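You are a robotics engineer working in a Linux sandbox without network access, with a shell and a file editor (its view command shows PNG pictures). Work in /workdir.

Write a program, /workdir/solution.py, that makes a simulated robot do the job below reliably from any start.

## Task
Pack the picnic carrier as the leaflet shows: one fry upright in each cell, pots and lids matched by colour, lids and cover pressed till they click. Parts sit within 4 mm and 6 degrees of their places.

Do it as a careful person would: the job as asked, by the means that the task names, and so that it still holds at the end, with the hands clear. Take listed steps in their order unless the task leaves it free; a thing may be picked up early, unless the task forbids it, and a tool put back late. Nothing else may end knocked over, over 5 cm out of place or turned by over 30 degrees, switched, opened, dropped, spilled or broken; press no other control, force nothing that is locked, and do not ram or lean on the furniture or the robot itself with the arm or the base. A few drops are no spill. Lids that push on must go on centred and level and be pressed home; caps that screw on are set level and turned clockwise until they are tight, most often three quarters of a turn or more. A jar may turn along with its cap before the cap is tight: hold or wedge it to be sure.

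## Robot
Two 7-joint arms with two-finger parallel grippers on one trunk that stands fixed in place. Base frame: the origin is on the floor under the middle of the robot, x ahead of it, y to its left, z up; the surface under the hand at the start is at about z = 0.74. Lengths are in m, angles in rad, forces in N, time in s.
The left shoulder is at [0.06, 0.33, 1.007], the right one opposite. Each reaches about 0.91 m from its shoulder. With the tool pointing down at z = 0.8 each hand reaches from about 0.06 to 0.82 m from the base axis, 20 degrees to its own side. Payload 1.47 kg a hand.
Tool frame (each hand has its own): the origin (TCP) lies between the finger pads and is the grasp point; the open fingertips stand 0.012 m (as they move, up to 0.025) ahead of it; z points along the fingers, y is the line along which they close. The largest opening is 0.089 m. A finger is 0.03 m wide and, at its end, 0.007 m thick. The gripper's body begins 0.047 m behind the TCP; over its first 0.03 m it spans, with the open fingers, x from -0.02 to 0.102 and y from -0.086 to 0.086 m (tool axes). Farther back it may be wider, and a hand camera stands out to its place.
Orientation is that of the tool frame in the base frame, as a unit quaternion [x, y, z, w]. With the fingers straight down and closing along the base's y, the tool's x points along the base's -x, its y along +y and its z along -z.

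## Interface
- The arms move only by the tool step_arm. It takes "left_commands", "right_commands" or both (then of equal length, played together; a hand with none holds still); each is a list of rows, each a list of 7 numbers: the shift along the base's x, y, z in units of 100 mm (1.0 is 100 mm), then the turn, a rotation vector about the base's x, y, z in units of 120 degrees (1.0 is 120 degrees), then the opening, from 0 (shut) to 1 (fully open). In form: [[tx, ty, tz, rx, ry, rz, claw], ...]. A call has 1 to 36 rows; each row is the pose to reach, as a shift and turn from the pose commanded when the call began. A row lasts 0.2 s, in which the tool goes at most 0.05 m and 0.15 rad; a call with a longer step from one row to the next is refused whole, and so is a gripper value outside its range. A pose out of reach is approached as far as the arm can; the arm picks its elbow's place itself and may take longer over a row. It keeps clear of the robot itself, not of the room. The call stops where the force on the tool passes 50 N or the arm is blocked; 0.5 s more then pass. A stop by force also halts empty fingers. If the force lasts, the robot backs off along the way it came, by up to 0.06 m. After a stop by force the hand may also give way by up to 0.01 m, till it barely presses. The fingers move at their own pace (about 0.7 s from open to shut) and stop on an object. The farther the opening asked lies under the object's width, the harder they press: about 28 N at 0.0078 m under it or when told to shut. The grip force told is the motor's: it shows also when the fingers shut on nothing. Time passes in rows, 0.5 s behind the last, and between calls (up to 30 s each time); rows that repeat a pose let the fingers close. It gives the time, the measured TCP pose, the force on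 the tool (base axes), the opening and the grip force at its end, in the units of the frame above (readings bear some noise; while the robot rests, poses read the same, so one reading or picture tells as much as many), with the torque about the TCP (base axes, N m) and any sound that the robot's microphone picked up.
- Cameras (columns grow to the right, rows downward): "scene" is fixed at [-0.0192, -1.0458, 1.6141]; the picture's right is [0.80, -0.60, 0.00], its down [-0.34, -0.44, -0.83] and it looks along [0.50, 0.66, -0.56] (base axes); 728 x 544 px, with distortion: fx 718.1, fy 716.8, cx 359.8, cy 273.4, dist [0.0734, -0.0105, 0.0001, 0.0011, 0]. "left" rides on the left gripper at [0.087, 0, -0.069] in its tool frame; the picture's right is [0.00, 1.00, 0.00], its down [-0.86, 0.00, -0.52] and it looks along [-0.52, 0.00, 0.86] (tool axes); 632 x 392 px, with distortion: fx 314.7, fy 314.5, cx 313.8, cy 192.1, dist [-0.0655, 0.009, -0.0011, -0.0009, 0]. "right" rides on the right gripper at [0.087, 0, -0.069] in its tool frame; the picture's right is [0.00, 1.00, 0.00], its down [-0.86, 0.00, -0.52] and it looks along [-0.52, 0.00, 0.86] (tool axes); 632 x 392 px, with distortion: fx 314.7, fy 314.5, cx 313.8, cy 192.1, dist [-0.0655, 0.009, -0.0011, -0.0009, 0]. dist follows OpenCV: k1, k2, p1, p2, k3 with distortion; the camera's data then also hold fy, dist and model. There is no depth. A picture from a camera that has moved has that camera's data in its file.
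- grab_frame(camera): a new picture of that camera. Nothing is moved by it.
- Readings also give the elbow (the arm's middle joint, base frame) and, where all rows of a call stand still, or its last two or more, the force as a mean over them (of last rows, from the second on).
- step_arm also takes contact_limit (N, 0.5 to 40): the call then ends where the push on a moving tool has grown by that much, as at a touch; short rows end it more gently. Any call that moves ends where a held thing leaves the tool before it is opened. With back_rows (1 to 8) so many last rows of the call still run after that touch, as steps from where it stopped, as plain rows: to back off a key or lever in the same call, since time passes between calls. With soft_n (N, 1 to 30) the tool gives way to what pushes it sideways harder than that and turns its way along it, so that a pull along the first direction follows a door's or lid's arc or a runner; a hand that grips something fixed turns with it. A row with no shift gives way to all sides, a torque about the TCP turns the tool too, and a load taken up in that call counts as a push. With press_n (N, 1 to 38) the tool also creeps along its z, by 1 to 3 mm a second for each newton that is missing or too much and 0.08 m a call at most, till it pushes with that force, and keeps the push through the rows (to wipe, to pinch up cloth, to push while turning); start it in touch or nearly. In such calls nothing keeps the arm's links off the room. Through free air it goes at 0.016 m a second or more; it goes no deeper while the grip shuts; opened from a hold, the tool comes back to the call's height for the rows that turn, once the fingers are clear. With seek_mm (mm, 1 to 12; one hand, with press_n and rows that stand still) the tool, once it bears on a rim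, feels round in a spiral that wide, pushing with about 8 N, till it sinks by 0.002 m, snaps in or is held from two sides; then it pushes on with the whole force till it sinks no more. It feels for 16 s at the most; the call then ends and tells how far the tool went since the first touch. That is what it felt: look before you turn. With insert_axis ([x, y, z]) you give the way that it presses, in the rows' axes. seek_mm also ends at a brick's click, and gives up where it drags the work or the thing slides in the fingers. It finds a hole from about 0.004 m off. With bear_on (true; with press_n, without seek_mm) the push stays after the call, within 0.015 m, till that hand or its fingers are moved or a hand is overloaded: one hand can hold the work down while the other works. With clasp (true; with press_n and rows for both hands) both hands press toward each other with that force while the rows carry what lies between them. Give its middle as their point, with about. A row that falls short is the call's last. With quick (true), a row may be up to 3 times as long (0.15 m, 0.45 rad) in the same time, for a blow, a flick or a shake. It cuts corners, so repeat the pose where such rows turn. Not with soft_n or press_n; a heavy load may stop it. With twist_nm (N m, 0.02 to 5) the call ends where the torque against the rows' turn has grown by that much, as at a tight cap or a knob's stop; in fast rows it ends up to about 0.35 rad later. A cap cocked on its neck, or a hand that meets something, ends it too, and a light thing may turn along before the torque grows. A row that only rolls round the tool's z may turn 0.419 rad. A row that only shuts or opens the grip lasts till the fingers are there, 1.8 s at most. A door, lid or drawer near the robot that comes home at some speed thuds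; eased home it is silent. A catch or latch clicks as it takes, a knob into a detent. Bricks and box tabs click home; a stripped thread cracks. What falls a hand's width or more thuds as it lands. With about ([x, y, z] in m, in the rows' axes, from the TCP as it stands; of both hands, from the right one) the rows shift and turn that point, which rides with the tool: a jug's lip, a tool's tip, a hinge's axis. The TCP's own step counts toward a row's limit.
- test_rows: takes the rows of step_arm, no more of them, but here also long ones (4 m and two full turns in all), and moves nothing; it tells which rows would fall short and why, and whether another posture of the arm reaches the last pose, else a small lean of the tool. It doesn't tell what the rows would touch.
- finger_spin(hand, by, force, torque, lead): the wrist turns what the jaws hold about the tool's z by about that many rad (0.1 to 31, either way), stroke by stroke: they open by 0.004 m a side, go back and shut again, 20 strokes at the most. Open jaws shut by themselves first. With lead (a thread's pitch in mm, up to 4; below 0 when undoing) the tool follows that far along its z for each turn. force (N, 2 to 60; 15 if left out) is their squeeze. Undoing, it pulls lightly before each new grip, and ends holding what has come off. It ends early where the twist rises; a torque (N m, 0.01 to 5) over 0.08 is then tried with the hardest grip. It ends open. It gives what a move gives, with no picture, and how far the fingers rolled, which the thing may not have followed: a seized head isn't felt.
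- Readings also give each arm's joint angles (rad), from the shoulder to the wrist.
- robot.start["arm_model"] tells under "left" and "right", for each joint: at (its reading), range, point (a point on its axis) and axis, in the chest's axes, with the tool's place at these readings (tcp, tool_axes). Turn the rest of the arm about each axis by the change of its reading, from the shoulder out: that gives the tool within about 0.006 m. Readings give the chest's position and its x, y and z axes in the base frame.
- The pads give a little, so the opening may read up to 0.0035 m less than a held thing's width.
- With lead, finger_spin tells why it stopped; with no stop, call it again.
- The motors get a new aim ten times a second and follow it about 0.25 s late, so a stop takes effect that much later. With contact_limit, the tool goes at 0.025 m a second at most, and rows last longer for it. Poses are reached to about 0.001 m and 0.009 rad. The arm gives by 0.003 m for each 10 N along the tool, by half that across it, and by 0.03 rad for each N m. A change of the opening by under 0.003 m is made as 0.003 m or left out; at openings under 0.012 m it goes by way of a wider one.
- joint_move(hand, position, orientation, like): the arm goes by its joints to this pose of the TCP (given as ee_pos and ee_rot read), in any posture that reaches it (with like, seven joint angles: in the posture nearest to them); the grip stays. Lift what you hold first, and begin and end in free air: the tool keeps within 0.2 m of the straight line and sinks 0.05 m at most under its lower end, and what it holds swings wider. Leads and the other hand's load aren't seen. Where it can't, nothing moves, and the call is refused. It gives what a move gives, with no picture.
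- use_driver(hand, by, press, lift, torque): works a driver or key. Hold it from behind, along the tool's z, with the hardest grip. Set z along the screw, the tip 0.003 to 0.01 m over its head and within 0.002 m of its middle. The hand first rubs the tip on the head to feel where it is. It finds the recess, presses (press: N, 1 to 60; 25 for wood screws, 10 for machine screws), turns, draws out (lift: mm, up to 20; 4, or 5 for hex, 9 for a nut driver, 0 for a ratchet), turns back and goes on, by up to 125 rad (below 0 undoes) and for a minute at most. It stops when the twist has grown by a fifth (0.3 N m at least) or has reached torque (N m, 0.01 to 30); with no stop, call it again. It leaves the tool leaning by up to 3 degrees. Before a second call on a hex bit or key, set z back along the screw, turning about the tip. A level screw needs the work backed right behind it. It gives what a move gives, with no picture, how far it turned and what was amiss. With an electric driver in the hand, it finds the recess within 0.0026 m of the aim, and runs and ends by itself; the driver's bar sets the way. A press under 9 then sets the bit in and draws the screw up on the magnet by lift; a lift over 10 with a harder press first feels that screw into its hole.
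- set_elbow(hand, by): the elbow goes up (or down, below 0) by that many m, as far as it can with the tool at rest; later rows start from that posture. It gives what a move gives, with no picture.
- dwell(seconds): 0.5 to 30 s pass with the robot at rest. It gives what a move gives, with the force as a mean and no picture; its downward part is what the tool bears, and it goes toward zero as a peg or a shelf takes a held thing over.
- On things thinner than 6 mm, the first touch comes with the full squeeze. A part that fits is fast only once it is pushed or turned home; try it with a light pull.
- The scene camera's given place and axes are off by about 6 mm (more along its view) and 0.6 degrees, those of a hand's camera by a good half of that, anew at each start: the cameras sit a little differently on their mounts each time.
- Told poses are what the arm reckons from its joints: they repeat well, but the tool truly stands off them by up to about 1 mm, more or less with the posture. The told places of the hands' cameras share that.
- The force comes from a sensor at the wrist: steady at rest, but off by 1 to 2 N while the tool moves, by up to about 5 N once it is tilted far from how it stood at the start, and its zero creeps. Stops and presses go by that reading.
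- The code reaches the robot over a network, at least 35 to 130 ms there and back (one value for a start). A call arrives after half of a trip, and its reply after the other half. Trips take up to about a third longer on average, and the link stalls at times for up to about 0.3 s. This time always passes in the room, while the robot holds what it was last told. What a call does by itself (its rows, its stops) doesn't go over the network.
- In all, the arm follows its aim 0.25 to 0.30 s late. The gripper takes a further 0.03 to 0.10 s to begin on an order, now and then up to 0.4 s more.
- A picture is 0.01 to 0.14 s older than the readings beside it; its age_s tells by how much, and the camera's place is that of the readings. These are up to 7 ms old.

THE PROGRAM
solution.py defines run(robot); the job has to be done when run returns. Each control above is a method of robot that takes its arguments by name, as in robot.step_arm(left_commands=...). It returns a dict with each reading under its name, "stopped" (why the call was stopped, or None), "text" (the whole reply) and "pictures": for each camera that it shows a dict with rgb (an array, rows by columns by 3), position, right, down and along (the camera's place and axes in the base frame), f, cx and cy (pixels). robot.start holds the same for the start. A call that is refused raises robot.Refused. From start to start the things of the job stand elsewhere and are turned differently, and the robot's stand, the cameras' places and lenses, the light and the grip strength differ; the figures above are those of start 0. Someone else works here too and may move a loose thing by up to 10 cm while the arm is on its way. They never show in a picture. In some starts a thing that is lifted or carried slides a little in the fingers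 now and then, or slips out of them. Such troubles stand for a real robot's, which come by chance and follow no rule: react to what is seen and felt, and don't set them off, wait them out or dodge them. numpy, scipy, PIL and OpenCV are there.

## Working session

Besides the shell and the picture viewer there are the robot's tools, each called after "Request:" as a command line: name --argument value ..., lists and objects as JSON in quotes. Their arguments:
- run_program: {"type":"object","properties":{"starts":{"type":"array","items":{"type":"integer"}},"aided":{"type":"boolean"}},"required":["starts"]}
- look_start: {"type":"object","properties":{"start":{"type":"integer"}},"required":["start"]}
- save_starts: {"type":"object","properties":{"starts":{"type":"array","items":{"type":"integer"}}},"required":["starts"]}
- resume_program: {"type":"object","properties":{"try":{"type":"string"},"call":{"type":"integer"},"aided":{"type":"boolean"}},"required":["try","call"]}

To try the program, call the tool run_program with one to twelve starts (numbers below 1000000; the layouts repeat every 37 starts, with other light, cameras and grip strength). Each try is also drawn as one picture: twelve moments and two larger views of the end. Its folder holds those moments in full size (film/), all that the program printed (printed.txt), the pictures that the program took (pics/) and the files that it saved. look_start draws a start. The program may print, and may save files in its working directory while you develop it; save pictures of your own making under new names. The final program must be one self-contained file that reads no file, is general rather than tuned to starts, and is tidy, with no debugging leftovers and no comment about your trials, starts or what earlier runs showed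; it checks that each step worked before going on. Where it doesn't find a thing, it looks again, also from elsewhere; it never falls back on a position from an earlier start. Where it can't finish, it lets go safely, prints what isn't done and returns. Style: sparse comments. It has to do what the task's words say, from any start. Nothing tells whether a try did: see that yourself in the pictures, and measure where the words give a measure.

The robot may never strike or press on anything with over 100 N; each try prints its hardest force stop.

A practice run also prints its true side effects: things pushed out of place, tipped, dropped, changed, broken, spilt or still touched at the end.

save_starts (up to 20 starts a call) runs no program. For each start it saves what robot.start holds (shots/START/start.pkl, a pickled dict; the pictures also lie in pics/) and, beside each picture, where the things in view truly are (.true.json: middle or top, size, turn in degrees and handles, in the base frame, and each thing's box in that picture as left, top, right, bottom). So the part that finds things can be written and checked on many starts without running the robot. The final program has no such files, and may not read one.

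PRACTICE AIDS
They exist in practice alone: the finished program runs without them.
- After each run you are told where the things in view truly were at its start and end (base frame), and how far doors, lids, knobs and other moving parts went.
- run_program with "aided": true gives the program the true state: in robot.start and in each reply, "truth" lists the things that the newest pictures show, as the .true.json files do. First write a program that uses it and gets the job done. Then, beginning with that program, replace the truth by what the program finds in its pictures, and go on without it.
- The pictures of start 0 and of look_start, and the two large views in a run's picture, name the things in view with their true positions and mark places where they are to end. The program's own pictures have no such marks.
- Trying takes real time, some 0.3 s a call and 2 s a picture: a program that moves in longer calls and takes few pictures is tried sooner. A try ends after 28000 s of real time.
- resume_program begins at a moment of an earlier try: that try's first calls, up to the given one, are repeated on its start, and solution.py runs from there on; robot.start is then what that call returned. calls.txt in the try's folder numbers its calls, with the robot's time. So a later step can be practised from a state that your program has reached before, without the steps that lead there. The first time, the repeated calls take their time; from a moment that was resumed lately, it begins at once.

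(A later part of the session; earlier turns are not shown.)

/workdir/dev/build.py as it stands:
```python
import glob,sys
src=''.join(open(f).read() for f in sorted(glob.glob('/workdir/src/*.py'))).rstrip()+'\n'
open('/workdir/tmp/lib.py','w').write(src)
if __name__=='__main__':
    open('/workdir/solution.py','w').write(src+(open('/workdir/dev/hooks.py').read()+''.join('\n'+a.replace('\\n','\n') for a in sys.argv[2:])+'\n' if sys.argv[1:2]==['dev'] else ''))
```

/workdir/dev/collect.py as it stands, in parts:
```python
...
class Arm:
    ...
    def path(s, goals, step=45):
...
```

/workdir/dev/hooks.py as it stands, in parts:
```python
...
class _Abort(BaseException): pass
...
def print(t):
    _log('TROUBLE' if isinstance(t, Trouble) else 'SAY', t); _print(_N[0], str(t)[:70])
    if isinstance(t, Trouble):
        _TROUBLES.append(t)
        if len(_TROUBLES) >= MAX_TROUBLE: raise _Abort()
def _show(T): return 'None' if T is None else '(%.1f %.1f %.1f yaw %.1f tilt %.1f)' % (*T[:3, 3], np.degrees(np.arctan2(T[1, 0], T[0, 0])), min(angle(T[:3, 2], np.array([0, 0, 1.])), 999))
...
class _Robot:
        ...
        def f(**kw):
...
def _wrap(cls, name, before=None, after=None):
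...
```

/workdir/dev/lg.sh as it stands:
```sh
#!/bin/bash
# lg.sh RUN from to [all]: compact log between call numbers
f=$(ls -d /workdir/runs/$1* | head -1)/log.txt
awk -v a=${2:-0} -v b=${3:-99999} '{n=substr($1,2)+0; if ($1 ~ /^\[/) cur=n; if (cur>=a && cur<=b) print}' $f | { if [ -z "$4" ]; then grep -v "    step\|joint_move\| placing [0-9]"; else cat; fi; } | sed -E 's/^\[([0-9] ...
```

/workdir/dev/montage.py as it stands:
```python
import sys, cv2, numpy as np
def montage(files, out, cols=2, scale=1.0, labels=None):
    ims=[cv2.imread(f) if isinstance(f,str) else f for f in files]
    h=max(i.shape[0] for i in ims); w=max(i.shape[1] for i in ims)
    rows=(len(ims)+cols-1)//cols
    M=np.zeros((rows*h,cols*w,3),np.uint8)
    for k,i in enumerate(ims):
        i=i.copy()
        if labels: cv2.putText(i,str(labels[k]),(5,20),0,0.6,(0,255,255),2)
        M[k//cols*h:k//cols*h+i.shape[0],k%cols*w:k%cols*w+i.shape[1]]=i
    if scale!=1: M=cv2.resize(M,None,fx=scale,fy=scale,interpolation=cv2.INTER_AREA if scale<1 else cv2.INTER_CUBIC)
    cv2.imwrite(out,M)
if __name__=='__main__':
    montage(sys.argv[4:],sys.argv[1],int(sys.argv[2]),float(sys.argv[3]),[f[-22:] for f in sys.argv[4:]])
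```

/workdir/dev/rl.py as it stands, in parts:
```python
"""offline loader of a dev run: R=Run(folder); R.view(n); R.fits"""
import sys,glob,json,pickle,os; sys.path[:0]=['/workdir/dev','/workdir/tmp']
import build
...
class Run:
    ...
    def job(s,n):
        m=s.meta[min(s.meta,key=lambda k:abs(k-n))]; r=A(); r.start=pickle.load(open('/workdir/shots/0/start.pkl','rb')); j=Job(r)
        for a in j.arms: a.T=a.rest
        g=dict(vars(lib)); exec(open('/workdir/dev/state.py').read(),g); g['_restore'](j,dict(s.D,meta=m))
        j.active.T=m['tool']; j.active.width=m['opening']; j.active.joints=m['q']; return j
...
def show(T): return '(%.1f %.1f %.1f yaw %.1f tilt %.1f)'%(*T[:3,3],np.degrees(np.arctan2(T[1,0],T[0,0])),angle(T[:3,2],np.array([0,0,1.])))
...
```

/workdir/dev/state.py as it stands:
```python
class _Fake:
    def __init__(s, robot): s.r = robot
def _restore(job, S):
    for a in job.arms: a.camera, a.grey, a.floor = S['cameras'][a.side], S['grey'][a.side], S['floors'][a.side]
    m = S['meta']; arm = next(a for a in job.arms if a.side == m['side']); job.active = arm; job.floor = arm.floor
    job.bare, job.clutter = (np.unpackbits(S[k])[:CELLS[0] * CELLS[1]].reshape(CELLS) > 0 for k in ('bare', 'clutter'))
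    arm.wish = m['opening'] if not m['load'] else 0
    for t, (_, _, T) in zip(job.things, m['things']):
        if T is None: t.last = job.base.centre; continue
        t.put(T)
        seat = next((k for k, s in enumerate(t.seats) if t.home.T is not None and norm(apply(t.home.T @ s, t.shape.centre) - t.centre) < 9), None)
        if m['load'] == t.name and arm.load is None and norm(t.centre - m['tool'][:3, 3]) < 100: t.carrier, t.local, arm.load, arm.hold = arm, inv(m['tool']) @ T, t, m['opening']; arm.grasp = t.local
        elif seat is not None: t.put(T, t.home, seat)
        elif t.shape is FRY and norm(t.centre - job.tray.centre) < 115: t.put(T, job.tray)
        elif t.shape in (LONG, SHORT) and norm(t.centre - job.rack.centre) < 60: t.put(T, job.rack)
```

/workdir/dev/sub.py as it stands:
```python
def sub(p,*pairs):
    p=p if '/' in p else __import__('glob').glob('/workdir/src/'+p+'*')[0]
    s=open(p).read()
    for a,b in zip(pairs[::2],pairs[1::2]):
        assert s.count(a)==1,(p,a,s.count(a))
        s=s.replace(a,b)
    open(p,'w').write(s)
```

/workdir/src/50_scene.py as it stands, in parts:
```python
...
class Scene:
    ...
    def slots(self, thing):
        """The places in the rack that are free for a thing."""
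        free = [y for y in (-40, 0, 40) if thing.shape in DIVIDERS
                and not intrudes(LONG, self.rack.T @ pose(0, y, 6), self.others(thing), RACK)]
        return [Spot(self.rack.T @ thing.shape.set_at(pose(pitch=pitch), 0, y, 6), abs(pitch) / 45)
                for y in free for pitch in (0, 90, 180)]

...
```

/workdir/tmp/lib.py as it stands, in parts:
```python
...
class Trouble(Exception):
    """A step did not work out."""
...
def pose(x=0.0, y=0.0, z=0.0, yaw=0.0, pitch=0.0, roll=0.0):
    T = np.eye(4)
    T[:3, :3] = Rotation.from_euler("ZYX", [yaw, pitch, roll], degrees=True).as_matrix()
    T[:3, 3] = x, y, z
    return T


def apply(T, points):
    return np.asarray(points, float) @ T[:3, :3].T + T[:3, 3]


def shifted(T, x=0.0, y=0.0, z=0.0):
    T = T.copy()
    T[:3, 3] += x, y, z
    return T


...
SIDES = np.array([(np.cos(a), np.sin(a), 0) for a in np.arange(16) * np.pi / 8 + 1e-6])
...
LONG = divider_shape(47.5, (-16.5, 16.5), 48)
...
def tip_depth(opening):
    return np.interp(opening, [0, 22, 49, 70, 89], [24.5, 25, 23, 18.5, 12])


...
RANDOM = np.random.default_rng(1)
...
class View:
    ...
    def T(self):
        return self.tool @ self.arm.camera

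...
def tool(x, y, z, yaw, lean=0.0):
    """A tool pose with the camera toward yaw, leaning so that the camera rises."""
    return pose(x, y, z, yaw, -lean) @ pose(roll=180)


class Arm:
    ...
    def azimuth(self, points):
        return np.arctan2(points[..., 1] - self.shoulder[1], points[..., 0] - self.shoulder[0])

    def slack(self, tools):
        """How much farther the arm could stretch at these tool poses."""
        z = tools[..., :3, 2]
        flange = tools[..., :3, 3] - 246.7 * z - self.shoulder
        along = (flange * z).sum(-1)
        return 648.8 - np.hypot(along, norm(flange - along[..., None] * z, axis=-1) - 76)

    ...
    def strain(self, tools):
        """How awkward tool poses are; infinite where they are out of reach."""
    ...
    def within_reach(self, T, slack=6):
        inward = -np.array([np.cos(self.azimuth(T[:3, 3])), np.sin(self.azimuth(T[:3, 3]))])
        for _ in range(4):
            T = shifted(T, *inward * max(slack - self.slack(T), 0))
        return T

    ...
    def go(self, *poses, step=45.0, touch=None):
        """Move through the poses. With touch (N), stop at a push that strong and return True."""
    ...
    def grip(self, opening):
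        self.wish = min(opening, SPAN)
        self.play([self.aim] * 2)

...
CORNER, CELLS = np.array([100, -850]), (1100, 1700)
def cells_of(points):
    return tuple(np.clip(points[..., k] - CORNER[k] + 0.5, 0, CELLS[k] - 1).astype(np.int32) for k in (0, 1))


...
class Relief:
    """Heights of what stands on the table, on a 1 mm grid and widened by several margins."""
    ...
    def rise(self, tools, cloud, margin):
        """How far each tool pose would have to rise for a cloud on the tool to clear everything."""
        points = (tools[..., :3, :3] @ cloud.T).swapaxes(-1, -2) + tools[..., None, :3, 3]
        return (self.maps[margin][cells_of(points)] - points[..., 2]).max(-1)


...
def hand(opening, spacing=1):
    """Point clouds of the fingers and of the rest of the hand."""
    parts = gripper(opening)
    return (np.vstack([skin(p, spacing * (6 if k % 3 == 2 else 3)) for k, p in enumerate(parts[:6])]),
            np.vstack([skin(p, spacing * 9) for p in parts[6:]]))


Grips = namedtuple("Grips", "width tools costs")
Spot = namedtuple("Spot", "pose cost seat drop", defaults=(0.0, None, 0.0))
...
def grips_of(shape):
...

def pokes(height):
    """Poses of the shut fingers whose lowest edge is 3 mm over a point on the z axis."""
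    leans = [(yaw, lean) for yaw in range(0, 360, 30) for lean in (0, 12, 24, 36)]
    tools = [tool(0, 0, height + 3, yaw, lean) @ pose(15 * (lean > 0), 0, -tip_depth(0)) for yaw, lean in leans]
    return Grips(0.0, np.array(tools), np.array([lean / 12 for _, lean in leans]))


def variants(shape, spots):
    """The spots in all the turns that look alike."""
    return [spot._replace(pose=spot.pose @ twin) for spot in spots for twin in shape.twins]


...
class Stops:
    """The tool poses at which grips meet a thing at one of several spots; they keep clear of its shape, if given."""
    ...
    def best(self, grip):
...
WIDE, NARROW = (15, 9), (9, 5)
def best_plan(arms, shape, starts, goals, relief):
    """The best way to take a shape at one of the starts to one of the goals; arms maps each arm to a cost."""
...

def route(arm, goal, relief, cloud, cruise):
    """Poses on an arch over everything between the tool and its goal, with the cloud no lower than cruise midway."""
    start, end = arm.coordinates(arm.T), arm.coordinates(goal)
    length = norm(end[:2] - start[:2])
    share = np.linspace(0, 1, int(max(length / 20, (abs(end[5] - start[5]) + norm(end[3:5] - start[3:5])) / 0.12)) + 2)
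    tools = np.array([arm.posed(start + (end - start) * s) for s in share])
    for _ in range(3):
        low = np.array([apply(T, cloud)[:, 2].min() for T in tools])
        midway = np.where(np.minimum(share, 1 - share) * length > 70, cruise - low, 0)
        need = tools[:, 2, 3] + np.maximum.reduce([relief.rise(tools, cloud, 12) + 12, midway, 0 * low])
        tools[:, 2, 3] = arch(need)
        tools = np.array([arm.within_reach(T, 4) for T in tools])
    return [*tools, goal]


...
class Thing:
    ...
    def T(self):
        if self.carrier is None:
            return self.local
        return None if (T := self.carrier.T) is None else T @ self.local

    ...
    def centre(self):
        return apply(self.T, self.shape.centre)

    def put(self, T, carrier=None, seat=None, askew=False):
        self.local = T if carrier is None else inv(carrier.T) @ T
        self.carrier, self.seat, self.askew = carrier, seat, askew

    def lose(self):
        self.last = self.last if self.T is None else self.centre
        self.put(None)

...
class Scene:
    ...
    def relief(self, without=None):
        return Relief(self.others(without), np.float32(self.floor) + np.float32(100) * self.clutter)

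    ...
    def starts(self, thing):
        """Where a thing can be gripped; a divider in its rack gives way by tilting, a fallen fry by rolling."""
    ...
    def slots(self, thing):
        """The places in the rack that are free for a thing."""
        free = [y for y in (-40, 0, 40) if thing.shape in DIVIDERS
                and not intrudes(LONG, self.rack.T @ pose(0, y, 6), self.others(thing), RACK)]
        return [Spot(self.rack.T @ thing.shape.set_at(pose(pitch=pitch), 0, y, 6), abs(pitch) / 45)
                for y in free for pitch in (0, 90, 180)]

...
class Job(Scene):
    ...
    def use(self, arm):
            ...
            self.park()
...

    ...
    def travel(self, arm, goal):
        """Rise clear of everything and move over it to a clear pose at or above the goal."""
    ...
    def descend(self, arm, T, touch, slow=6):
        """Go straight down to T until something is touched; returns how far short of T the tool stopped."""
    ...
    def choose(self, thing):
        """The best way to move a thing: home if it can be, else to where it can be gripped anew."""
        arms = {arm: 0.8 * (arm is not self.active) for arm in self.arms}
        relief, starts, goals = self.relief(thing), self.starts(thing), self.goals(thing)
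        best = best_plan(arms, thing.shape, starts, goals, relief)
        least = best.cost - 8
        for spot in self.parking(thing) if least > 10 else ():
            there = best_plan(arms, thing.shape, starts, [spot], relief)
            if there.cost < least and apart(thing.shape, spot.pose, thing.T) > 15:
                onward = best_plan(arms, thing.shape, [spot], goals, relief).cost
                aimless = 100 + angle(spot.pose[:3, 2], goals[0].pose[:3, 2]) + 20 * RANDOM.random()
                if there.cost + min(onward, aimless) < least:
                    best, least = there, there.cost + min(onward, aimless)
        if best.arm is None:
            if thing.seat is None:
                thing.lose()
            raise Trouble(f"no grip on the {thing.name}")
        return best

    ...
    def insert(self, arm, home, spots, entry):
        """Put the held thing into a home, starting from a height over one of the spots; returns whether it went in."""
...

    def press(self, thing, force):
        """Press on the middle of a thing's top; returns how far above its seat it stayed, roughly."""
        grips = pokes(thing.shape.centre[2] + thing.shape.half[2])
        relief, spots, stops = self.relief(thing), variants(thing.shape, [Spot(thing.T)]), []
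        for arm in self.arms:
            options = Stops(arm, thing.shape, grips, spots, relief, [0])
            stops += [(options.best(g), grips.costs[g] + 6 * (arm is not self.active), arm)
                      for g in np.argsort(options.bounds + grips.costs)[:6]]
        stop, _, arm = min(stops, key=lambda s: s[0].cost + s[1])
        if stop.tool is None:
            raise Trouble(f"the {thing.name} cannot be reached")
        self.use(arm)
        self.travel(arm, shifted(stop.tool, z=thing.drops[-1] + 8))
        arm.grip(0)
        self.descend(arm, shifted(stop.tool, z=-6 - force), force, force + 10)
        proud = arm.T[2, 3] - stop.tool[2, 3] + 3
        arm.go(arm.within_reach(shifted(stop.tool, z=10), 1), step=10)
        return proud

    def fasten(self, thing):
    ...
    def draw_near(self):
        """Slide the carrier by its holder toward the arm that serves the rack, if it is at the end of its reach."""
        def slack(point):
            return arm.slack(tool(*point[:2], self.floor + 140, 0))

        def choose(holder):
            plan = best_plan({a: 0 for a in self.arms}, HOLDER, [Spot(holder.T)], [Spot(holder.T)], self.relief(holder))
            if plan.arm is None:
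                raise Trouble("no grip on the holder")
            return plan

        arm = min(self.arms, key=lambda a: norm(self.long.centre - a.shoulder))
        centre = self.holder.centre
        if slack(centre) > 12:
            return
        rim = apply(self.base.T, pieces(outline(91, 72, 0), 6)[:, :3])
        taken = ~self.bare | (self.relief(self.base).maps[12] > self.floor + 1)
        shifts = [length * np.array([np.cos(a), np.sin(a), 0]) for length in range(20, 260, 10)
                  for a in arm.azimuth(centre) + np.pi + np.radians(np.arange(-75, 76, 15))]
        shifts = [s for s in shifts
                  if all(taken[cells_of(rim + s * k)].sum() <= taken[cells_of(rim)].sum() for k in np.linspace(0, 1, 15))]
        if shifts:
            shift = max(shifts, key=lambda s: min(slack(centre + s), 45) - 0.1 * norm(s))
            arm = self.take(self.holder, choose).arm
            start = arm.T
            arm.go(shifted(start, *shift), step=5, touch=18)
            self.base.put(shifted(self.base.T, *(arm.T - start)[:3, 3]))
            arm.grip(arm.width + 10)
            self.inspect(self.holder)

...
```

View /workdir/tmp/o.png

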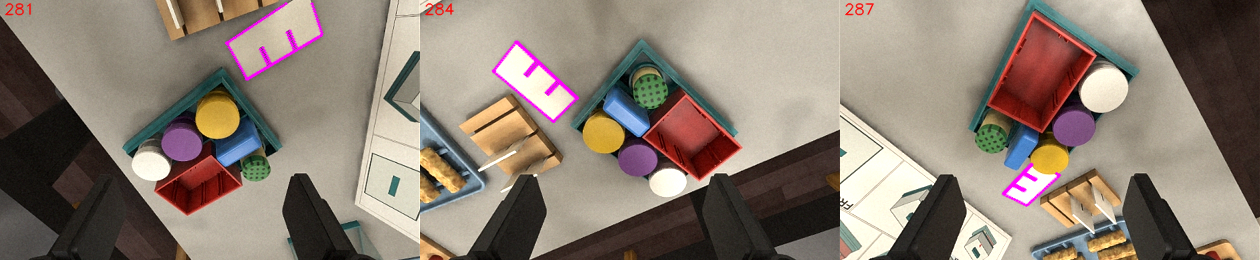

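```bash
cd /workdir && cat > tmp/t10.py <<'EOF'
import sys; sys.path.insert(0,'/workdir/dev')
from rl import *
R=Run('018_start5'); j=R.job(287); F=[f for f in R.fits if f['n']==287 and f['shape']=='LONG'][0]; t=j.long; t.put(F['U'])
rel=j.relief(t); print(j.floor,show(j.rack.T))
G=grips_of(LONG)[1]
for arm in j.arms:
    S=Stops(arm,LONG,G,variants(LONG,j.starts(t)),rel,WIDE)
    print(arm.side,len(S.tools),np.isfinite(arm.strain(S.tools)).sum(),np.isfinite(S.costs).sum(),[round(S.best(g).cost,1) for g in np.nonzero(np.isfinite(S.bounds))[0]])
    ok=np.isfinite(arm.strain(S.tools)); print(rel.rise(S.tools[ok],hand(50,99)[0],0)[:42].round(1)); print(rel.rise(S.tools[ok],hand(50,99)[1],5)[:42].round(0))
    P=Stops(arm,LONG,G,variants(LONG,j.slots(t)),rel,NARROW); print(len(j.slots(t)),[round(P.best(g).cost,1) for g in np.nonzero(np.isfinite(P.bounds))[0]])
EOF
python tmp/t10.py
```

```text
739.538272136471 (609.0 202.1 739.5 yaw -92.1 tilt 0.0)
left 84 44 12 [inf, inf, inf, inf, np.float64(1.3), inf, inf, inf, inf, inf, np.float64(1.3), inf]
[-1.   0.7 -1.7 -1.7 -1.7  5.3 -1.7 -1.7 11.5 11.5 -1.7 -1.7  7.3  7.3 -1.7 30.8 26.1 26.1 -1.7  9.7 14.1 -1.7 -1.   0.7 -1.7 -1.7 -1.7  5.3 -1.7 -1.7 11.5 11.5 -1.7 -1.7  7.3  7.3 -1.7 30.8 26.1
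 26.1 -1.7  9.7]
[-33.   1. -17. -17. -11. -17. -40. -40.  12.  12.  12.   8.   8.   8. -20.  36.  36.  36.  36.  36.  36.  16. -33.   1. -17. -17. -11. -17. -40. -40.  12.  12.  12.   8.   8.   8. -20.  36.  36.
  36.  36.  36.]
3 [inf, np.float64(5.9), np.float64(3.3), np.float64(3.3), np.float64(3.3), inf, inf, np.float64(5.1), np.float64(4.5), np.float64(4.5), inf, inf, np.float64(6.3), np.float64(6.3), inf, np.float64(5.9), np.float64(3.3), np.float64(3.3), np.float64(3.3), inf, inf, np.float64(5.1), np.float64(4.5), np.float64(4.5), inf, inf, np.float64(6.3), np.float64(6.3)]
right 84 42 12 [inf, inf, inf, inf, np.float64(1.1), inf, inf, inf, inf, inf, np.float64(1.1), inf]
[ 0.7 -1.7 -1.7 -1.7  5.3 -1.7 -1.7 11.5 11.5 -1.7 -1.7  7.3  7.3 -1.7 30.8 26.1 26.1 -1.7  9.7 14.1 -1.7  0.7 -1.7 -1.7 -1.7  5.3 -1.7 -1.7 11.5 11.5 -1.7 -1.7  7.3  7.3 -1.7 30.8 26.1 26.1 -1.7
  9.7 14.1 -1.7]
[  1. -17. -17. -11. -17. -40. -40.  12.  12.  12.   8.   8.   8. -20.  36.  36.  36.  36.  36.  36.  16.   1. -17. -17. -11. -17. -40. -40.  12.  12.  12.   8.   8.   8. -20.  36.  36.  36.  36.
  36.  36.  16.]
3 [inf, np.float64(5.8), np.float64(3.2), np.float64(3.2), np.float64(3.2), inf, inf, np.float64(5.0), np.float64(4.4), np.float64(4.4), inf, inf, np.float64(6.2), np.float64(6.2), inf, np.float64(5.8), np.float64(3.2), np.float64(3.2), np.float64(3.2), inf, inf, np.float64(5.0), np.float64(4.4), np.float64(4.4), inf, inf, np.float64(6.2), np.float64(6.2)]
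```

```bash
cd /workdir && python - <<'EOF'
import sys; sys.path.insert(0,'dev')
from sub import sub
sub('40','''def route(''','''def slides(points, taken, longest):
    """Level shifts that bring none of the points onto more of what is taken than they are on now."""
    shifts = [length * side for length in range(20, longest, 10) for side in SIDES]
    return [s for s in shifts if all(taken[cells_of(points + s * k)].sum() <= taken[cells_of(points)].sum()
                                     for k in np.linspace(0, 1, 15))]


def route(''')
sub('60','''        if best.arm is None:
            if thing.seat is None:
                thing.lose()
            raise''','''        if best.arm is None:
            if thing.seat is None:
                self.drag(thing)
            raise''','''        shifts = [length * np.array([np.cos(a), np.sin(a), 0]) for length in range(20, 260, 10)
                  for a in arm.azimuth(centre) + np.pi + np.radians(np.arange(-75, 76, 15))]
        shifts = [s for s in shifts
                  if all(taken[cells_of(rim + s * k)].sum() <= taken[cells_of(rim)].sum() for k in np.linspace(0, 1, 15))]
        if shifts:
''','''        if shifts := [s for s in slides(rim, taken, 260) if slack(centre + s) > slack(centre) + 5]:
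''','''    def press(self, thing, force):
        """Press on the middle of a thing's top; returns how far above its seat it stayed, roughly."""
        grips = pokes(thing.shape.centre[2] + thing.shape.half[2])
        relief, spots, stops = self.relief(thing), variants(thing.shape, [Spot(thing.T)]), []
        for arm in self.arms:
            options = Stops(arm, thing.shape, grips, spots, relief, [0])
            stops += [(options.best(g), grips.costs[g] + 6 * (arm is not self.active), arm)
                      for g in np.argsort(options.bounds + grips.costs)[:6]]
        stop, _, arm = min(stops, key=lambda s: s[0].cost + s[1])
        if stop.tool is None:
            raise Trouble(f"the {thing.name} cannot be reached")
        self.use(arm)
        self.travel(arm, shifted(stop.tool, z=thing.drops[-1] + 8))
        arm.grip(0)
        self.descend(arm, shifted(stop.tool, z=-6 - force), force, force + 10)
        proud = arm.T[2, 3] - stop.tool[2, 3] + 3
        arm.go(arm.within_reach(shifted(stop.tool, z=10), 1), step=10)
        return proud
''','''    def touch(self, thing, spots, force):
        """Bear on one of the spots on a thing with shut fingers; returns the arm and its pose just clear of there."""
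        relief, stops = self.relief(thing), []
        for arm in self.arms:
            options = Stops(arm, None, POKES, spots, relief, [0])
            stops += [(options.best(g), POKES.costs[g] + 6 * (arm is not self.active), arm)
                      for g in np.argsort(options.bounds + POKES.costs)[:6]]
        stop, _, arm = min(stops, key=lambda s: s[0].cost + s[1])
        if stop.tool is None:
            raise Trouble(f"the {thing.name} cannot be reached")
        self.use(arm)
        self.travel(arm, shifted(stop.tool, z=thing.drops[-1] + 8))
        arm.grip(0)
        self.descend(arm, shifted(stop.tool, z=-6 - force), force, force + 10)
        return arm, stop.tool

    def press(self, thing, force):
        """Press on the middle of a thing's top; returns how far above its seat it stayed, roughly."""
        arm, clear = self.touch(thing, [Spot(thing.T @ pose(z=2 * thing.shape.half[2]))], force)
        proud = arm.T[2, 3] - clear[2, 3] + 3
        arm.go(arm.within_reach(shifted(clear, z=10), 1), step=10)
        return proud

    def drag(self, thing):
        """Slide a thing that cannot be gripped toward open space, with the fingertips on its top."""
        own = Relief([(thing.shape, thing.T)], np.float32(0)).maps[0]
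        points = np.c_[np.argwhere(own) + CORNER, own[own > 0]][::11]
        taken = ~self.bare | (self.relief(thing).maps[0] > apply(thing.T, thing.shape.corners)[:, 2].min() + 4)
        room = cv2.distanceTransform((~taken).astype(np.uint8), cv2.DIST_L2, 5)
        shift = max(slides(points, taken, 130) or 15 * SIDES,
                    key=lambda s: np.minimum(room[cells_of(points + s)], 70).mean() - 0.1 * norm(s) + RANDOM.random())
        spots = [Spot(pose(*p), norm(p - thing.centre) / 8) for p in points[::len(points) // 40 + 1]]
        try:
            arm, _ = self.touch(thing, spots, 3)
            start = shifted(arm.T, z=-2)
            arm.go(start, arm.within_reach(shifted(start, *shift)), step=5, touch=12)
            thing.put(shifted(thing.T, *(arm.T - start)[:3, 3]))
        finally:
            thing.lose()
''')
sub('40','''def pokes(height):
    """Poses of the shut fingers whose lowest edge is 3 mm over a point on the z axis."""
    leans = [(yaw, lean) for yaw in range(0, 360, 30) for lean in (0, 12, 24, 36)]
    tools = [tool(0, 0, height + 3, yaw, lean) @ pose(15 * (lean > 0), 0, -tip_depth(0)) for yaw, lean in leans]
    return Grips(0.0, np.array(tools), np.array([lean / 12 for _, lean in leans]))
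''','''def pokes():
    """Poses of the shut fingers whose lowest edge is 3 mm over the origin."""
    leans = [(yaw, lean) for yaw in range(0, 360, 15) for lean in (0, 12, 24, 36)]
    tools = [tool(0, 0, 3, yaw, lean) @ pose(15 * (lean > 0), 0, -tip_depth(0)) for yaw, lean in leans]
    return Grips(0.0, np.array(tools), np.array([lean / 12 for _, lean in leans]))


POKES = pokes()
''')
EOF
cat >> dev/hooks.py <<'EOF'
_wrap(Job, 'drag', lambda s, t: 'DRAG ' + t.name + ' ' + _show(t.T))
def UNTIL(word):
    pack = Job.pack
    def p(s, t):
        if word in t.name: raise _Abort()
        return pack(s, t)
    Job.pack = p
EOF
python dev/res.py 017_start5 261 'INJECT={"divider":1}; ROWS=(19,22); MAX_TROUBLE=9; UNTIL("fry")'
```

```text
resume at call 260 right None
```

Request:
resume_program --try "017_start5" --call 260 --aided true

```text
start 5: the program ran to its end; ended at 774 s after 136 calls; force stops 0; side effects: pc long is still touched; picture: runs/019_start5/film.png
truly, at the start (base frame, m): carrier base middle [0.523, 0.013, 0.754], turned 19.0 degrees; mayonnaise pot middle [0.646, -0.154, 0.761], turned -72.0 degrees; horseradish pot middle [0.557, -0.277, 0.761], turned -35.0 degrees; mustard pot middle [0.58, -0.172, 0.761], turned -94.0 degrees; ice pack middle [0.459, 0.31, 0.771], turned 1.0 degrees; parmesan shaker middle [0.671, 0.012, 0.773], turned -22.0 degrees; fry holder middle [0.456, 0.178, 0.765], turned -94.0 degrees; long divider middle [0.648, 0.201, 0.771], turned -92.0 degrees; short divider middle [0.608, 0.202, 0.771], turned -92.0 degrees; short divider middle [0.568, 0.204, 0.771], turned -92.0 degrees; zucchini fry middle [0.643, 0.41, 0.762], turned -94.0 degrees; zucchini fry middle [0.638, 0.369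, 0.762], turned -101.0 degrees; zucchini fry middle [0.632, 0.319, 0.762], turned -95.0 degrees; zucchini fry middle [0.751, 0.399, 0.762], turned -99.0 degrees; zucchini fry middle [0.744, 0.349, 0.762], turned -93.0 degrees; zucchini fry middle [0.739, 0.306, 0.762], turned -97.0 degrees
truly, at the end (base frame, m): carrier base middle [0.528, 0.017, 0.754], turned 18.0 degrees; mayonnaise pot middle [0.464, 0.035, 0.767], turned -55.0 degrees; horseradish pot middle [0.516, 0.052, 0.767], turned -18.0 degrees; mustard pot middle [0.569, 0.07, 0.767], turned -76.0 degrees; ice pack middle [0.58, 0.03, 0.777], turned 18.0 degrees; parmesan shaker middle [0.592, -0.005, 0.779], turned -19.0 degrees; fry holder middle [0.509, -0.019, 0.771], turned -162.0 degrees; long divider middle [0.679, 0.086, 0.741], turned -15.0 degrees; short divider middle [0.609, 0.207, 0.771], turned -95.0 degrees; short divider middle [0.57, 0.21, 0.771], turned -95.0 degrees; zucchini fry middle [0.643, 0.41, 0.762], turned -94.0 degrees; zucchini fry middle [0.638, 0.369, 0.762], turned -101.0 degrees; zucchini fry middle [0.632, 0.319, 0.762], turned -95.0 degrees; zucchini fry middle [0.751, 0.399, 0.762], turned -99.0 degrees; zucchini fry middle [0.744, 0.349, 0.762], turned -93.0 degrees; zucchini fry middle [0.739, 0.306, 0.762], turned -97.0 degrees
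276 the long divider left the fingers
291 no grip on the long divider
306 no grip on the long divider
321 no grip on the long divider
336 no grip on the long divider
351 no grip on the long divider
366 no grip on the long divider
381 no grip on the long divider
396 no grip on the long divider
```

```bash
cd /workdir && dev/lg.sh 019_start5 286 308 all | cut -c1-150 | head -50;  dev/lg.sh 019_start5 308 | grep DRAG
```

```text
287 refit BASE q 0.83 d [-0.1 0.5 0] err [-0.2 0 -0.5]
287 refit RACK q 0.76 d [-0.1 0.2 0] 
287 search LONG 3 1 q 0.36 (605.2 107.9 741.2 yaw 175.1 tilt 90.0)
287 search LONG 3 1 q 0.63 (607.8 157.8 741.8 yaw -5.1 tilt 71.4)
287 search LONG 3 1 q 0.41 (608.1 161.4 762.6 yaw -5.0 tilt 93.6)
287 search LONG 3 1 q 0.39 (606.5 158.3 776.7 yaw -5.3 tilt 110.7)
287 search LONG 3 1 q 0.24 (462.6 -1.8 797.5 yaw -134.0 tilt 96.4)
287 search LONG 3 1 q 0.23 (502.9 46.0 819.9 yaw -76.0 tilt 83.7)
287 RECOVERED (607.8 157.8 741.8 yaw -5.1 tilt 71.4)
287 DRAG long divider (607.8 157.8 741.8 yaw -5.1 tilt 71.4)
288 step l 13 [609.4 138.2 785.7] F [-0.1, 0.1, 0.3] w 0.0888 q [0.3 0.6 0.1 1.8 0 0.8 -1.2] 
289 step l 2 [609.4 138.2 785.7] F [-0.3, 0.1, 0.2] w 0.0 q [0.3 0.6 0.1 1.8 0 0.8 -1.2] 
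290 step l 12 [609.3 139.7 779.1] F [-0.3, 0.5, 0.7] w 0.0 q [0.3 0.6 0.1 1.8 0 0.8 -1.2] stopped in row 7 (left hand): the force on the tool changed 
290 descend short 10.4
291 step l 7 [619.6 129 777.1] F [0.0, -0.1, 0.4] w 0.0 q [0.3 0.7 0.1 1.7 -0.1 0.8 -1.2] 
291 TROUBLE no grip on the long divider
292 step l 5 [619.1 128.7 802.2] F [0.0, 0.1, 0.3] w 0.0 q [0.3 0.6 0.1 1.7 0 0.8 -1.2] 
292 RECOVER long divider
293 step l 9 [590.4 73.9 932.6] F [0.0, 0.1, 0.1] w 0.0 q [0.3 0.4 0.2 1.6 -0.1 1.1 -1.6] 
294 step l 2 [590.4 74 932.4] F [0.0, 0.3, 0.1] w 0.0888 q [0.3 0.4 0.2 1.6 -0.1 1.1 -1.6] 
297 step l 20 [655 111.6 936.2] F [-0.1, -0.1, 0.1] w 0.0888 q [0.4 0.5 -0.1 1.4 0 1.1 0] 
300 step l 20 [623.4 179.2 932.8] F [0.1, 0.0, 0.1] w 0.0888 q [0.6 0.4 -0.4 1.6 0.2 1.1 1.5] 
302 refit BASE q 0.83 d [0 -0.1 0] err [-0.2 -0.1 -0.5]
302 refit RACK q 0.67 d [0.2 0.5 0.1] r [0 0 -0.4] 
302 search LONG 3 1 q 0.69 (608.7 160.8 741.1 yaw -4.2 tilt 90.0)
302 search LONG 3 1 q 0.67 (608.1 160.5 742.3 yaw -3.5 tilt 91.1)
302 search LONG 3 1 q 0.45 (609.2 159.5 756.7 yaw -4.5 tilt 105.7)
302 search LONG 3 1 q 0.24 (726.4 -17.7 780.9 yaw 117.5 tilt 99.4)
302 search LONG 3 1 q 0.30 (719.2 -3.1 796.0 yaw 116.8 tilt 92.3)
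302 search LONG 3 1 q 0.21 (734.5 19.5 825.2 yaw 17.6 tilt 112.5)
302 RECOVERED (608.7 160.8 741.1 yaw -4.2 tilt 90.0)
302 DRAG long divider (608.7 160.8 741.1 yaw -4.2 tilt 90.0)
303 step l 7 [607.5 137.2 819.5] F [0.1, -0.1, -0.1] w 0.0888 q [0.6 0.6 -0.3 1.7 0.2 0.9 1.5] 
304 step l 2 [607.6 137.3 819.6] F [0.1, 0.1, 0.0] w 0.0 q [0.6 0.6 -0.3 1.7 0.2 0.9 1.5] 
305 step l 21 [608.6 137.3 767.2] F [-0.2, 0.2, 0.7] w 0.0 q [0.6 0.7 -0.3 1.7 0.3 0.8 1.5] stopped in row 18 (left hand): the force on the tool chang
305 descend short 6.1
306 step l 21 [673.4 110.1 767.2] F [-0.5, -0.1, 3.9] w 0.0 q [0.5 0.9 -0.3 1.3 0.3 0.9 1.5] stopped in row 17 (left hand): the force on the tool chan
306 TROUBLE no grip on the long divider
307 step l 5 [672.9 109.8 790.2] F [0.3, -0.1, 0.0] w 0.0 q [0.5 0.8 -0.3 1.3 0.3 1 1.5] 
307 RECOVER long divider
308 step l 10 [679 164.6 932.2] F [0.2, -0.1, 0.0] w 0.0 q [0.5 0.7 -0.3 1.2 0.2 1.3 1.5] 
317 DRAG long divider (658.5 145.4 741.1 yaw -16.9 tilt 90.0)
332 DRAG long divider (688.2 115.3 741.1 yaw -16.0 tilt 90.0)
347 DRAG long divider (691.9 104.4 741.1 yaw -14.8 tilt 90.0)
362 DRAG long divider (680.9 115.6 741.1 yaw -14.9 tilt 90.0)
377 DRAG long divider (692.5 104.3 741.1 yaw -14.3 tilt 90.0)
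392 DRAG long divider (694.3 100.4 741.2 yaw -15.0 tilt 90.0)
```

```bash
cd /workdir && cat > tmp/t10.py <<'EOF'
import sys; sys.path.insert(0,'/workdir/dev')
from rl import *
R=Run('019_start5'); n=332; j=R.job(n); F=max((f for f in R.fits if f['n']==n and f['shape']=='LONG'),key=lambda f:f['q']); t=j.long; t.put(F['U'])
rel=j.relief(t); print(j.floor,show(j.rack.T),show(t.T),show(j.leaflet.T))
G=grips_of(LONG)[1]
for arm in j.arms:
    S=Stops(arm,LONG,G,variants(LONG,j.starts(t)),rel,WIDE)
    print(arm.side,len(S.tools),np.isfinite(arm.strain(S.tools)).sum(),np.isfinite(S.costs).sum(),{int(g):float(round(S.best(g).cost,1)) for g in np.nonzero(np.isfinite(S.bounds))[0] if g<42})
    for sp in j.slots(t):
        P=Stops(arm,LONG,G,variants(LONG,[sp]),rel,NARROW); print(show(sp.pose),{int(g):float(round(P.best(g).cost,1)) for g in np.nonzero(np.isfinite(P.bounds))[0] if g<42})
        print(best_plan({arm:0},LONG,j.starts(t),[sp],rel).cost)
m=np.clip((rel.maps[0]-738)*2.5,0,255).astype(np.uint8); own=Relief([(t.shape,t.T)],np.float32(0)).maps[0]>0; m[own]=255
cv2.imwrite('tmp/o.png',m[250:850,550:1350][::-1,::-1])
EOF
python tmp/t10.py
```

```text
739.538272136471 (608.5 207.3 739.6 yaw -94.6 tilt 0.0) (688.2 115.3 741.1 yaw -16.0 tilt 90.0) (763.4 -0.2 744.2 yaw -6.9 tilt 30.0)
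left 84 42 18 {23: 2.4, 24: 1.2, 25: 1.2, 26: 1.2, 27: 1.2, 32: 4.7, 33: 3.7, 34: 2.5, 41: inf}
(648.3 204.1 745.6 yaw -94.6 tilt 0.0) {}
inf
(650.4 229.1 793.1 yaw -98.3 tilt 90.0) {2: inf, 3: 5.8, 4: 3.2, 5: 3.2, 6: 3.2, 9: inf, 10: inf, 11: 5.1, 12: 4.5, 13: 4.5, 17: inf, 18: inf, 19: 6.2, 20: 6.2}
inf
(648.3 204.1 795.6 yaw 85.4 tilt 180.0) {}
inf
right 84 42 18 {23: 2.4, 24: 1.2, 25: 1.2, 26: 1.2, 27: 1.7, 32: 4.6, 33: 3.6, 34: 2.4, 41: inf}
(648.3 204.1 745.6 yaw -94.6 tilt 0.0) {}
inf
(650.4 229.1 793.1 yaw -98.3 tilt 90.0) {2: inf, 3: 6.2, 4: 3.6, 5: 3.6, 6: 3.7, 9: inf, 10: inf, 11: 5.0, 12: 4.4, 13: 4.4, 17: inf, 18: inf, 19: 6.2, 20: 6.2}
inf
(648.3 204.1 795.6 yaw 85.4 tilt 180.0) {}
inf
```

View /workdir/tmp/o.png

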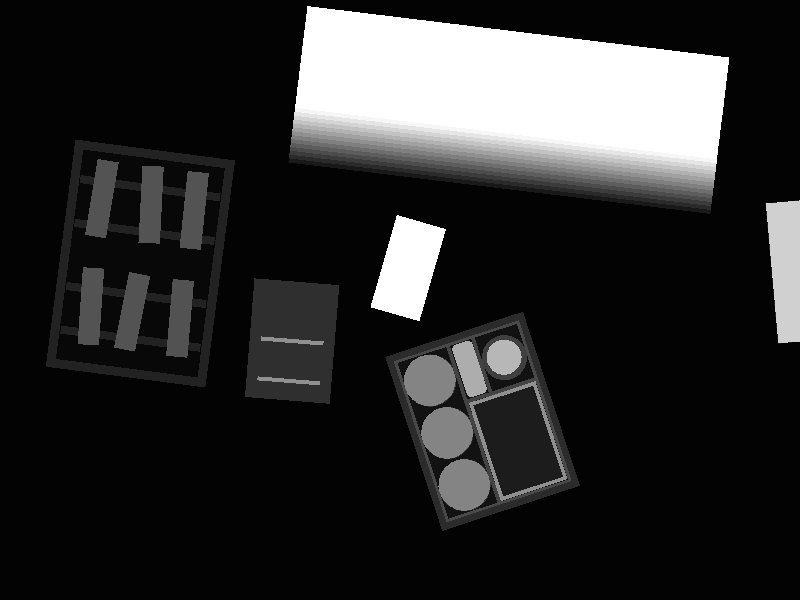

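```bash
cd /workdir && sed -i 's/for y in free for pitch in (0, 90, 180)\]/for y in free for pitch in (0, 90, -90, 180)]/' src/50_scene.py && python dev/res.py 017_start5 261 'INJECT={"divider":1}; ROWS=(19,22); MAX_TROUBLE=9; UNTIL("fry")'
```

```text
resume at call 260 right None
```

Request:
resume_program --try "017_start5" --call 260 --aided true

```text
start 5: the program ran to its end; ended at 1061 s after 279 calls; force stops 0; side effects: none; picture: runs/020_start5/film.png
truly, at the start (base frame, m): carrier base middle [0.523, 0.013, 0.754], turned 19.0 degrees; mayonnaise pot middle [0.646, -0.154, 0.761], turned -72.0 degrees; horseradish pot middle [0.557, -0.277, 0.761], turned -35.0 degrees; mustard pot middle [0.58, -0.172, 0.761], turned -94.0 degrees; ice pack middle [0.459, 0.31, 0.771], turned 1.0 degrees; parmesan shaker middle [0.671, 0.012, 0.773], turned -22.0 degrees; fry holder middle [0.456, 0.178, 0.765], turned -94.0 degrees; long divider middle [0.648, 0.201, 0.771], turned -92.0 degrees; short divider middle [0.608, 0.202, 0.771], turned -92.0 degrees; short divider middle [0.568, 0.204, 0.771], turned -92.0 degrees; zucchini fry middle [0.643, 0.41, 0.762], turned -94.0 degrees; zucchini fry middle [0.638, 0.369, 0.762], turned -101.0 degrees; zucchini fry middle [0.632, 0.319, 0.762], turned -95.0 degrees; zucchini fry middle [0.751, 0.399, 0.762], turned -99.0 degrees; zucchini fry middle [0.744, 0.349, 0.762], turned -93.0 degrees; zucchini fry middle [0.739, 0.306, 0.762], turned -97.0 degrees
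truly, at the end (base frame, m): carrier base middle [0.528, 0.017, 0.754], turned 18.0 degrees; mayonnaise pot middle [0.464, 0.035, 0.767], turned -55.0 degrees; horseradish pot middle [0.516, 0.053, 0.767], turned -17.0 degrees; ice pack middle [0.58, 0.03, 0.777], turned 18.0 degrees; parmesan shaker middle [0.592, -0.004, 0.779], turned -19.0 degrees; fry holder middle [0.509, -0.019, 0.771], turned -161.0 degrees; long divider middle [0.509, -0.019, 0.775], turned -161.0 degrees; short divider middle [0.629, 0.111, 0.741], turned -51.0 degrees; short divider middle [0.568, 0.213, 0.771], turned -92.0 degrees; zucchini fry middle [0.643, 0.41, 0.762], turned -94.0 degrees; zucchini fry middle [0.638, 0.369, 0.762], turned -101.0 degrees; zucchini fry middle [0.632, 0.319, 0.762], turned -95.0 degrees; zucchini fry middle [0.751, 0.399, 0.762], turned -99.0 degrees; zucchini fry middle [0.744, 0.349, 0.762], turned -93.0 degrees; zucchini fry middle [0.739, 0.306, 0.762], turned -97.0 degrees; white pot lid middle [0.464, 0.035, 0.786], turned -124.0 degrees
276 the long divider left the fingers
291 no grip on the long divider
370 the short divider left the fingers
387 no grip on the short divider
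432 the short divider is not where it was
488 the short divider is not where it was
505 no grip on the short divider
524 no grip on the short divider
539 no grip on the short divider
```

```bash
cd /workdir && dev/lg.sh 020_start5 292 490 | grep -v "refit BASE\|refit HOLDER\|search.*q 0.[0123]" | cut -c1-150
```

```text
292 RECOVER long divider
302 refit RACK q 0.80 d [1.7 -0.6 0] 
302 search LONG 3 1 q 0.73 (463.3 145.1 741.1 yaw 18.3 tilt 90.0)
302 RECOVERED (463.3 145.1 741.1 yaw 18.3 tilt 90.0)
302 plan right cost 20.4 w 50 pick[4.0 lean 45 bear -31 slack 259 open 59] place[5.5 lean -45 bear 134 slack 55 open 59 seat None drop 0.0] PARK (647.
308 refit LONG q 0.83 d [0.9 -0.1 0] err [0.1 0.3 0.1]
308 refit LONG q 0.83 d [0 0 -0] err [0.1 0.3 0.1]
308 plan right cost 21.0 w 50 pick[3.9 lean 45 bear -31 slack 268 open 59] place[5.7 lean -45 bear 134 slack 55 open 59 seat None drop 0.0] PARK (647.
311 descend short 0.2
312 descend short 7.0
314 took w 50.2 q [0.5 0.6 0.5 2.1 -2 0.6 2.3]
320 grip LONG q 0.60 d [0 0 0.3] err [-0.3 -0.6 0.4]
320 grip LONG q 0.57 d [-0.3 0.1 0.6] err [-0.6 -0.6 0.7]
320 refit RACK q 0.57 d [0 0.4 0] 
321 descend short 14.5
324 grip LONG q 0.58 d [0.2 0 0.1] err [-0.6 -0.4 0.5]
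324 grip LONG q 0.57 d [0.3 0 0.1] r [0 0.7 0] err [-0.5 -0.4 0.4]
324 refit RACK q 0.57 d [0 -0.2 0.1] r [0 0 0.3] 
325 descend short 3.0
326 insert True
326 plan left cost 8.3 w 3 pick[4.2 lean 60 bear -83 slack 112 open 18] place[1.2 lean -30 bear 54 slack 56 open 13 seat 0 drop 0]
336 refit RACK q 0.65 d [0 -0.1 -0.1] 
336 refit LONG q 0.67 d [-0.8 0.1 -0.1] r [0 -0.3 0.1] err [-0.2 -0.2 -0.1]
336 plan left cost 7.6 w 3 pick[4.0 lean 60 bear -83 slack 114 open 18] place[1.4 lean -30 bear 54 slack 56 open 13 seat 0 drop 0]
339 descend short -0.5
340 took w 2.6 q [0.1 0.9 -0.4 1.5 1.3 1.5 -2.4]
346 grip LONG q 0.78 d [0 0.3 0] err [-0.6 0.5 0.8]
347 descend short 3.2
348 insert True
352 refit LONG q 0.72 d [0.1 -0.2 0] err [-0.1 -0.4 -0.4]
352 inspect long divider 1.00 local (0.0 0.2 4.0 yaw 0.1 tilt 0.0) TRUE off [0 0 0] yaw 0 tilt 0
352 PACKED long divider True
352 PACK short divider (608.7 202.0 745.5 yaw -91.9 tilt 0.0)
352 plan left cost 2.4 w 3 pick[0.1 lean 0 bear 101 slack 160 open 18] place[0.6 lean -0 bear -32 slack 158 open 13 seat 1 drop 14]
362 refit RACK q 0.69 d [0.1 -0.1 0] 
362 refit SHORT q 0.73 d [-0.9 0.4 0] r [0 -0.3 -0.1] err [0 -0.7 -0.4]
362 plan left cost 2.4 w 3 pick[0.0 lean 0 bear 101 slack 162 open 18] place[0.7 lean -0 bear -32 slack 158 open 13 seat 1 drop 14]
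365 descend short -0.6
366 took w 2.6 q [-0.2 0.5 0.4 1.8 -0.3 0.8 2]
368 INJECT short divider row 10
370 TROUBLE the short divider left the fingers
372 RECOVER short divider
383 refit RACK q 0.74 d [0 0.3 0] 
383 search SHORT 3 1 q 0.57 (548.3 106.8 741.1 yaw -174.1 tilt 90.0)
383 search SHORT 3 1 q 0.56 (547.7 106.6 742.6 yaw -175.8 tilt 90.8)
383 RECOVERED (548.3 106.8 741.1 yaw -174.1 tilt 90.0)
383 DRAG short divider (548.3 106.8 741.1 yaw -174.1 tilt 90.0)
386 descend short 6.4
387 TROUBLE no grip on the short divider
388 RECOVER short divider
398 refit RACK q 0.81 d [-0.1 -0.3 0.1] 
398 search SHORT 3 1 q 0.65 (477.3 104.4 741.2 yaw -179.2 tilt 90.0)
398 search SHORT 3 1 q 0.67 (477.4 104.5 742.4 yaw -179.2 tilt 91.2)
398 RECOVERED (477.3 104.4 741.2 yaw -179.2 tilt 90.0)
398 plan left cost 17.9 w 62 pick[5.1 lean 60 bear -65 slack 293 open 71] place[3.8 lean -30 bear 11 slack 6 open 71 seat None drop 0.0] PARK (608.7 2
402 refit SHORT q 0.84 d [0 -0.2 0] r [0 0 0.3] err [-0.1 -0.8 0]
402 refit SHORT q 0.84 d [0 0 -0] err [-0.1 -0.8 0]
402 plan left cost 16.8 w 62 pick[4.0 lean 60 bear -65 slack 294 open 77] place[3.7 lean -30 bear 11 slack 6 open 71 seat None drop 0.0] PARK (608.7 2
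405 descend short 0.3
406 descend short 6.1
408 took w 61.7 q [0 0.5 0 2.3 1.4 1.1 -2.7]
413 grip SHORT q 0.09 d [0.8 0.2 0.9] err [0.5 0 0]
413 grip SHORT q 0.09 d [1.7 0.1 0.5] r [0 -2.3 0] err [1.4 0 -0.5]
413 refit RACK q 0.71 d [-2.6 0.2 0] 
415 descend short 16.5
418 grip SHORT q 0.09 d [0.8 0.2 0.7] err [-0.2 -0.1 -0.2]
418 grip SHORT q 0.07 d [1.7 0.1 0.2] r [0 -1.2 0] err [0.7 -0.2 -0.6]
418 refit RACK q 0.70 d [-0.2 -0.1 0] 
419 descend short 16.6
422 grip SHORT q 0.10 d [0.8 0.2 0.8] err [0.3 0.3 -0.3]
422 grip SHORT q 0.10 d [1.5 0.1 0.5] r [0 -1.6 0] err [1 0.3 -0.7]
422 refit RACK q 0.70 d [0.2 0.1 0] 
423 descend short 4.4
424 insert True
424 plan left cost 2.4 w 3 pick[0.2 lean 0 bear -78 slack 161 open 18] place[0.4 lean 0 bear -32 slack 159 open 13 seat 1 drop 14]
432 refit TRAY q 0.51 d [5.6 -0.1 0.1] err [0.6 0 -1.2]
432 refit RACK q 0.72 d [2.3 0.1 0] err [0.5 -0.7 -0.8]
432 refit SHORT q 0.00 d [-1.8 0.6 0] r [0 -1 0.1] 
432 TROUBLE the short divider is not where it was
433 RECOVER short divider
443 refit TRAY q 0.71 d [-0.3 0.3 0.1] 
443 refit RACK q 0.69 d [-2.1 0.1 0.1] 
443 search SHORT 3 1 q 0.47 (589.4 163.7 741.3 yaw 3.9 tilt 90.0)
443 search SHORT 3 1 q 0.59 (592.6 112.9 745.2 yaw -175.6 tilt 73.3)
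443 search SHORT 3 1 q 0.47 (591.7 110.5 765.8 yaw -176.2 tilt 96.9)
443 RECOVERED (592.6 112.9 745.2 yaw -175.6 tilt 73.3)
443 plan left cost 14.8 w 62 pick[1.7 lean -28 bear 113 slack 205 open 77] place[3.7 lean 45 bear 11 slack 287 open 71 seat None drop 0.0] PARK (646.4
458 refit RACK q 0.62 d [-0.1 0.1 0] 
458 refit SHORT q 0.44 d [0.1 0.5 -1.7] r [3.8 0.1 0.2] err [-0.3 -0.7 -0.3]
458 refit SHORT q 0.44 d [0 0.1 -0.2] r [0.6 0.1 0] err [-0.3 -0.7 -0.5]
458 plan left cost 14.6 w 62 pick[1.4 lean -24 bear 113 slack 203 open 77] place[3.7 lean 45 bear 11 slack 287 open 71 seat None drop 0.0] PARK (646.3
461 descend short -0.1
462 descend short 0.6
464 took w 61.7 q [0.5 0.5 -0.3 2 0.9 0.7 1.2]
470 grip SHORT q 0.96 d [0.6 0 0.6] r [0 1 0] err [0.5 0.7 0.5]
470 refit RACK q 0.81 d [0.7 0.1 0] r [0 0 0.4] 
471 descend short 15.5
474 grip SHORT q 0.96 d [0.6 0 0.6] r [0 1 0.1] err [0.7 -0.1 0.6]
474 refit RACK q 0.81 d [0.1 0.2 0] 
475 descend short 15.6
478 grip SHORT q 0.96 d [0.6 0 0.6] r [-0.1 1 0.1] err [0.8 0.3 0.5]
478 refit RACK q 0.80 d [0.1 -0.2 0] r [0 0 -0.3] 
479 descend short 3.4
480 insert True
480 plan left cost 2.4 w 3 pick[0.2 lean 0 bear 100 slack 122 open 18] place[0.4 lean 0 bear -32 slack 159 open 13 seat 1 drop 14]
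488 refit RACK q 0.72 d [1.8 -0.5 -0.1] 
488 refit SHORT q 0.00 d [-0.6 -0.5 0] 
488 TROUBLE the short divider is not where it was
```

```bash
cd /workdir && python dev/rl.py 020_start5 2 632 418:f 474:f 478:f 484 && dev/lg.sh 020_start5 470 481 all | grep step | cut -c1-130
```

```text
471 step l 12 [626.9 201.1 802.1] F [0.2, -0.9, 0.7] w 0.0617 q [0.4 0.5 0 2.3 0.6 -0.5 -0.3] stopped in row 7 (left hand): the fo
472 step l 3 [627.3 201.8 808] F [0.6, -1.0, -0.1] w 0.0617 q [0.4 0.5 0 2.3 0.6 -0.5 -0.3] 
475 step l 11 [626.1 202.4 802.2] F [0.5, -1.1, 0.4] w 0.0617 q [0.4 0.5 0 2.3 0.6 -0.5 -0.3] stopped in row 5 (left hand): the fo
476 step l 3 [626.3 202.3 808.2] F [0.5, -0.9, 0.0] w 0.0617 q [0.4 0.5 0 2.3 0.6 -0.5 -0.3] 
479 step l 11 [628.3 201.8 790] F [0.5, -1.1, 0.9] w 0.0617 q [0.3 0.6 0.1 2.3 0.5 -0.5 -0.2] stopped in row 11 (left hand): the f
480 step l 2 [628.3 202 789.9] F [0.8, -0.9, 0.3] w 0.0709 q [0.3 0.6 0.1 2.3 0.5 -0.5 -0.2] 
```

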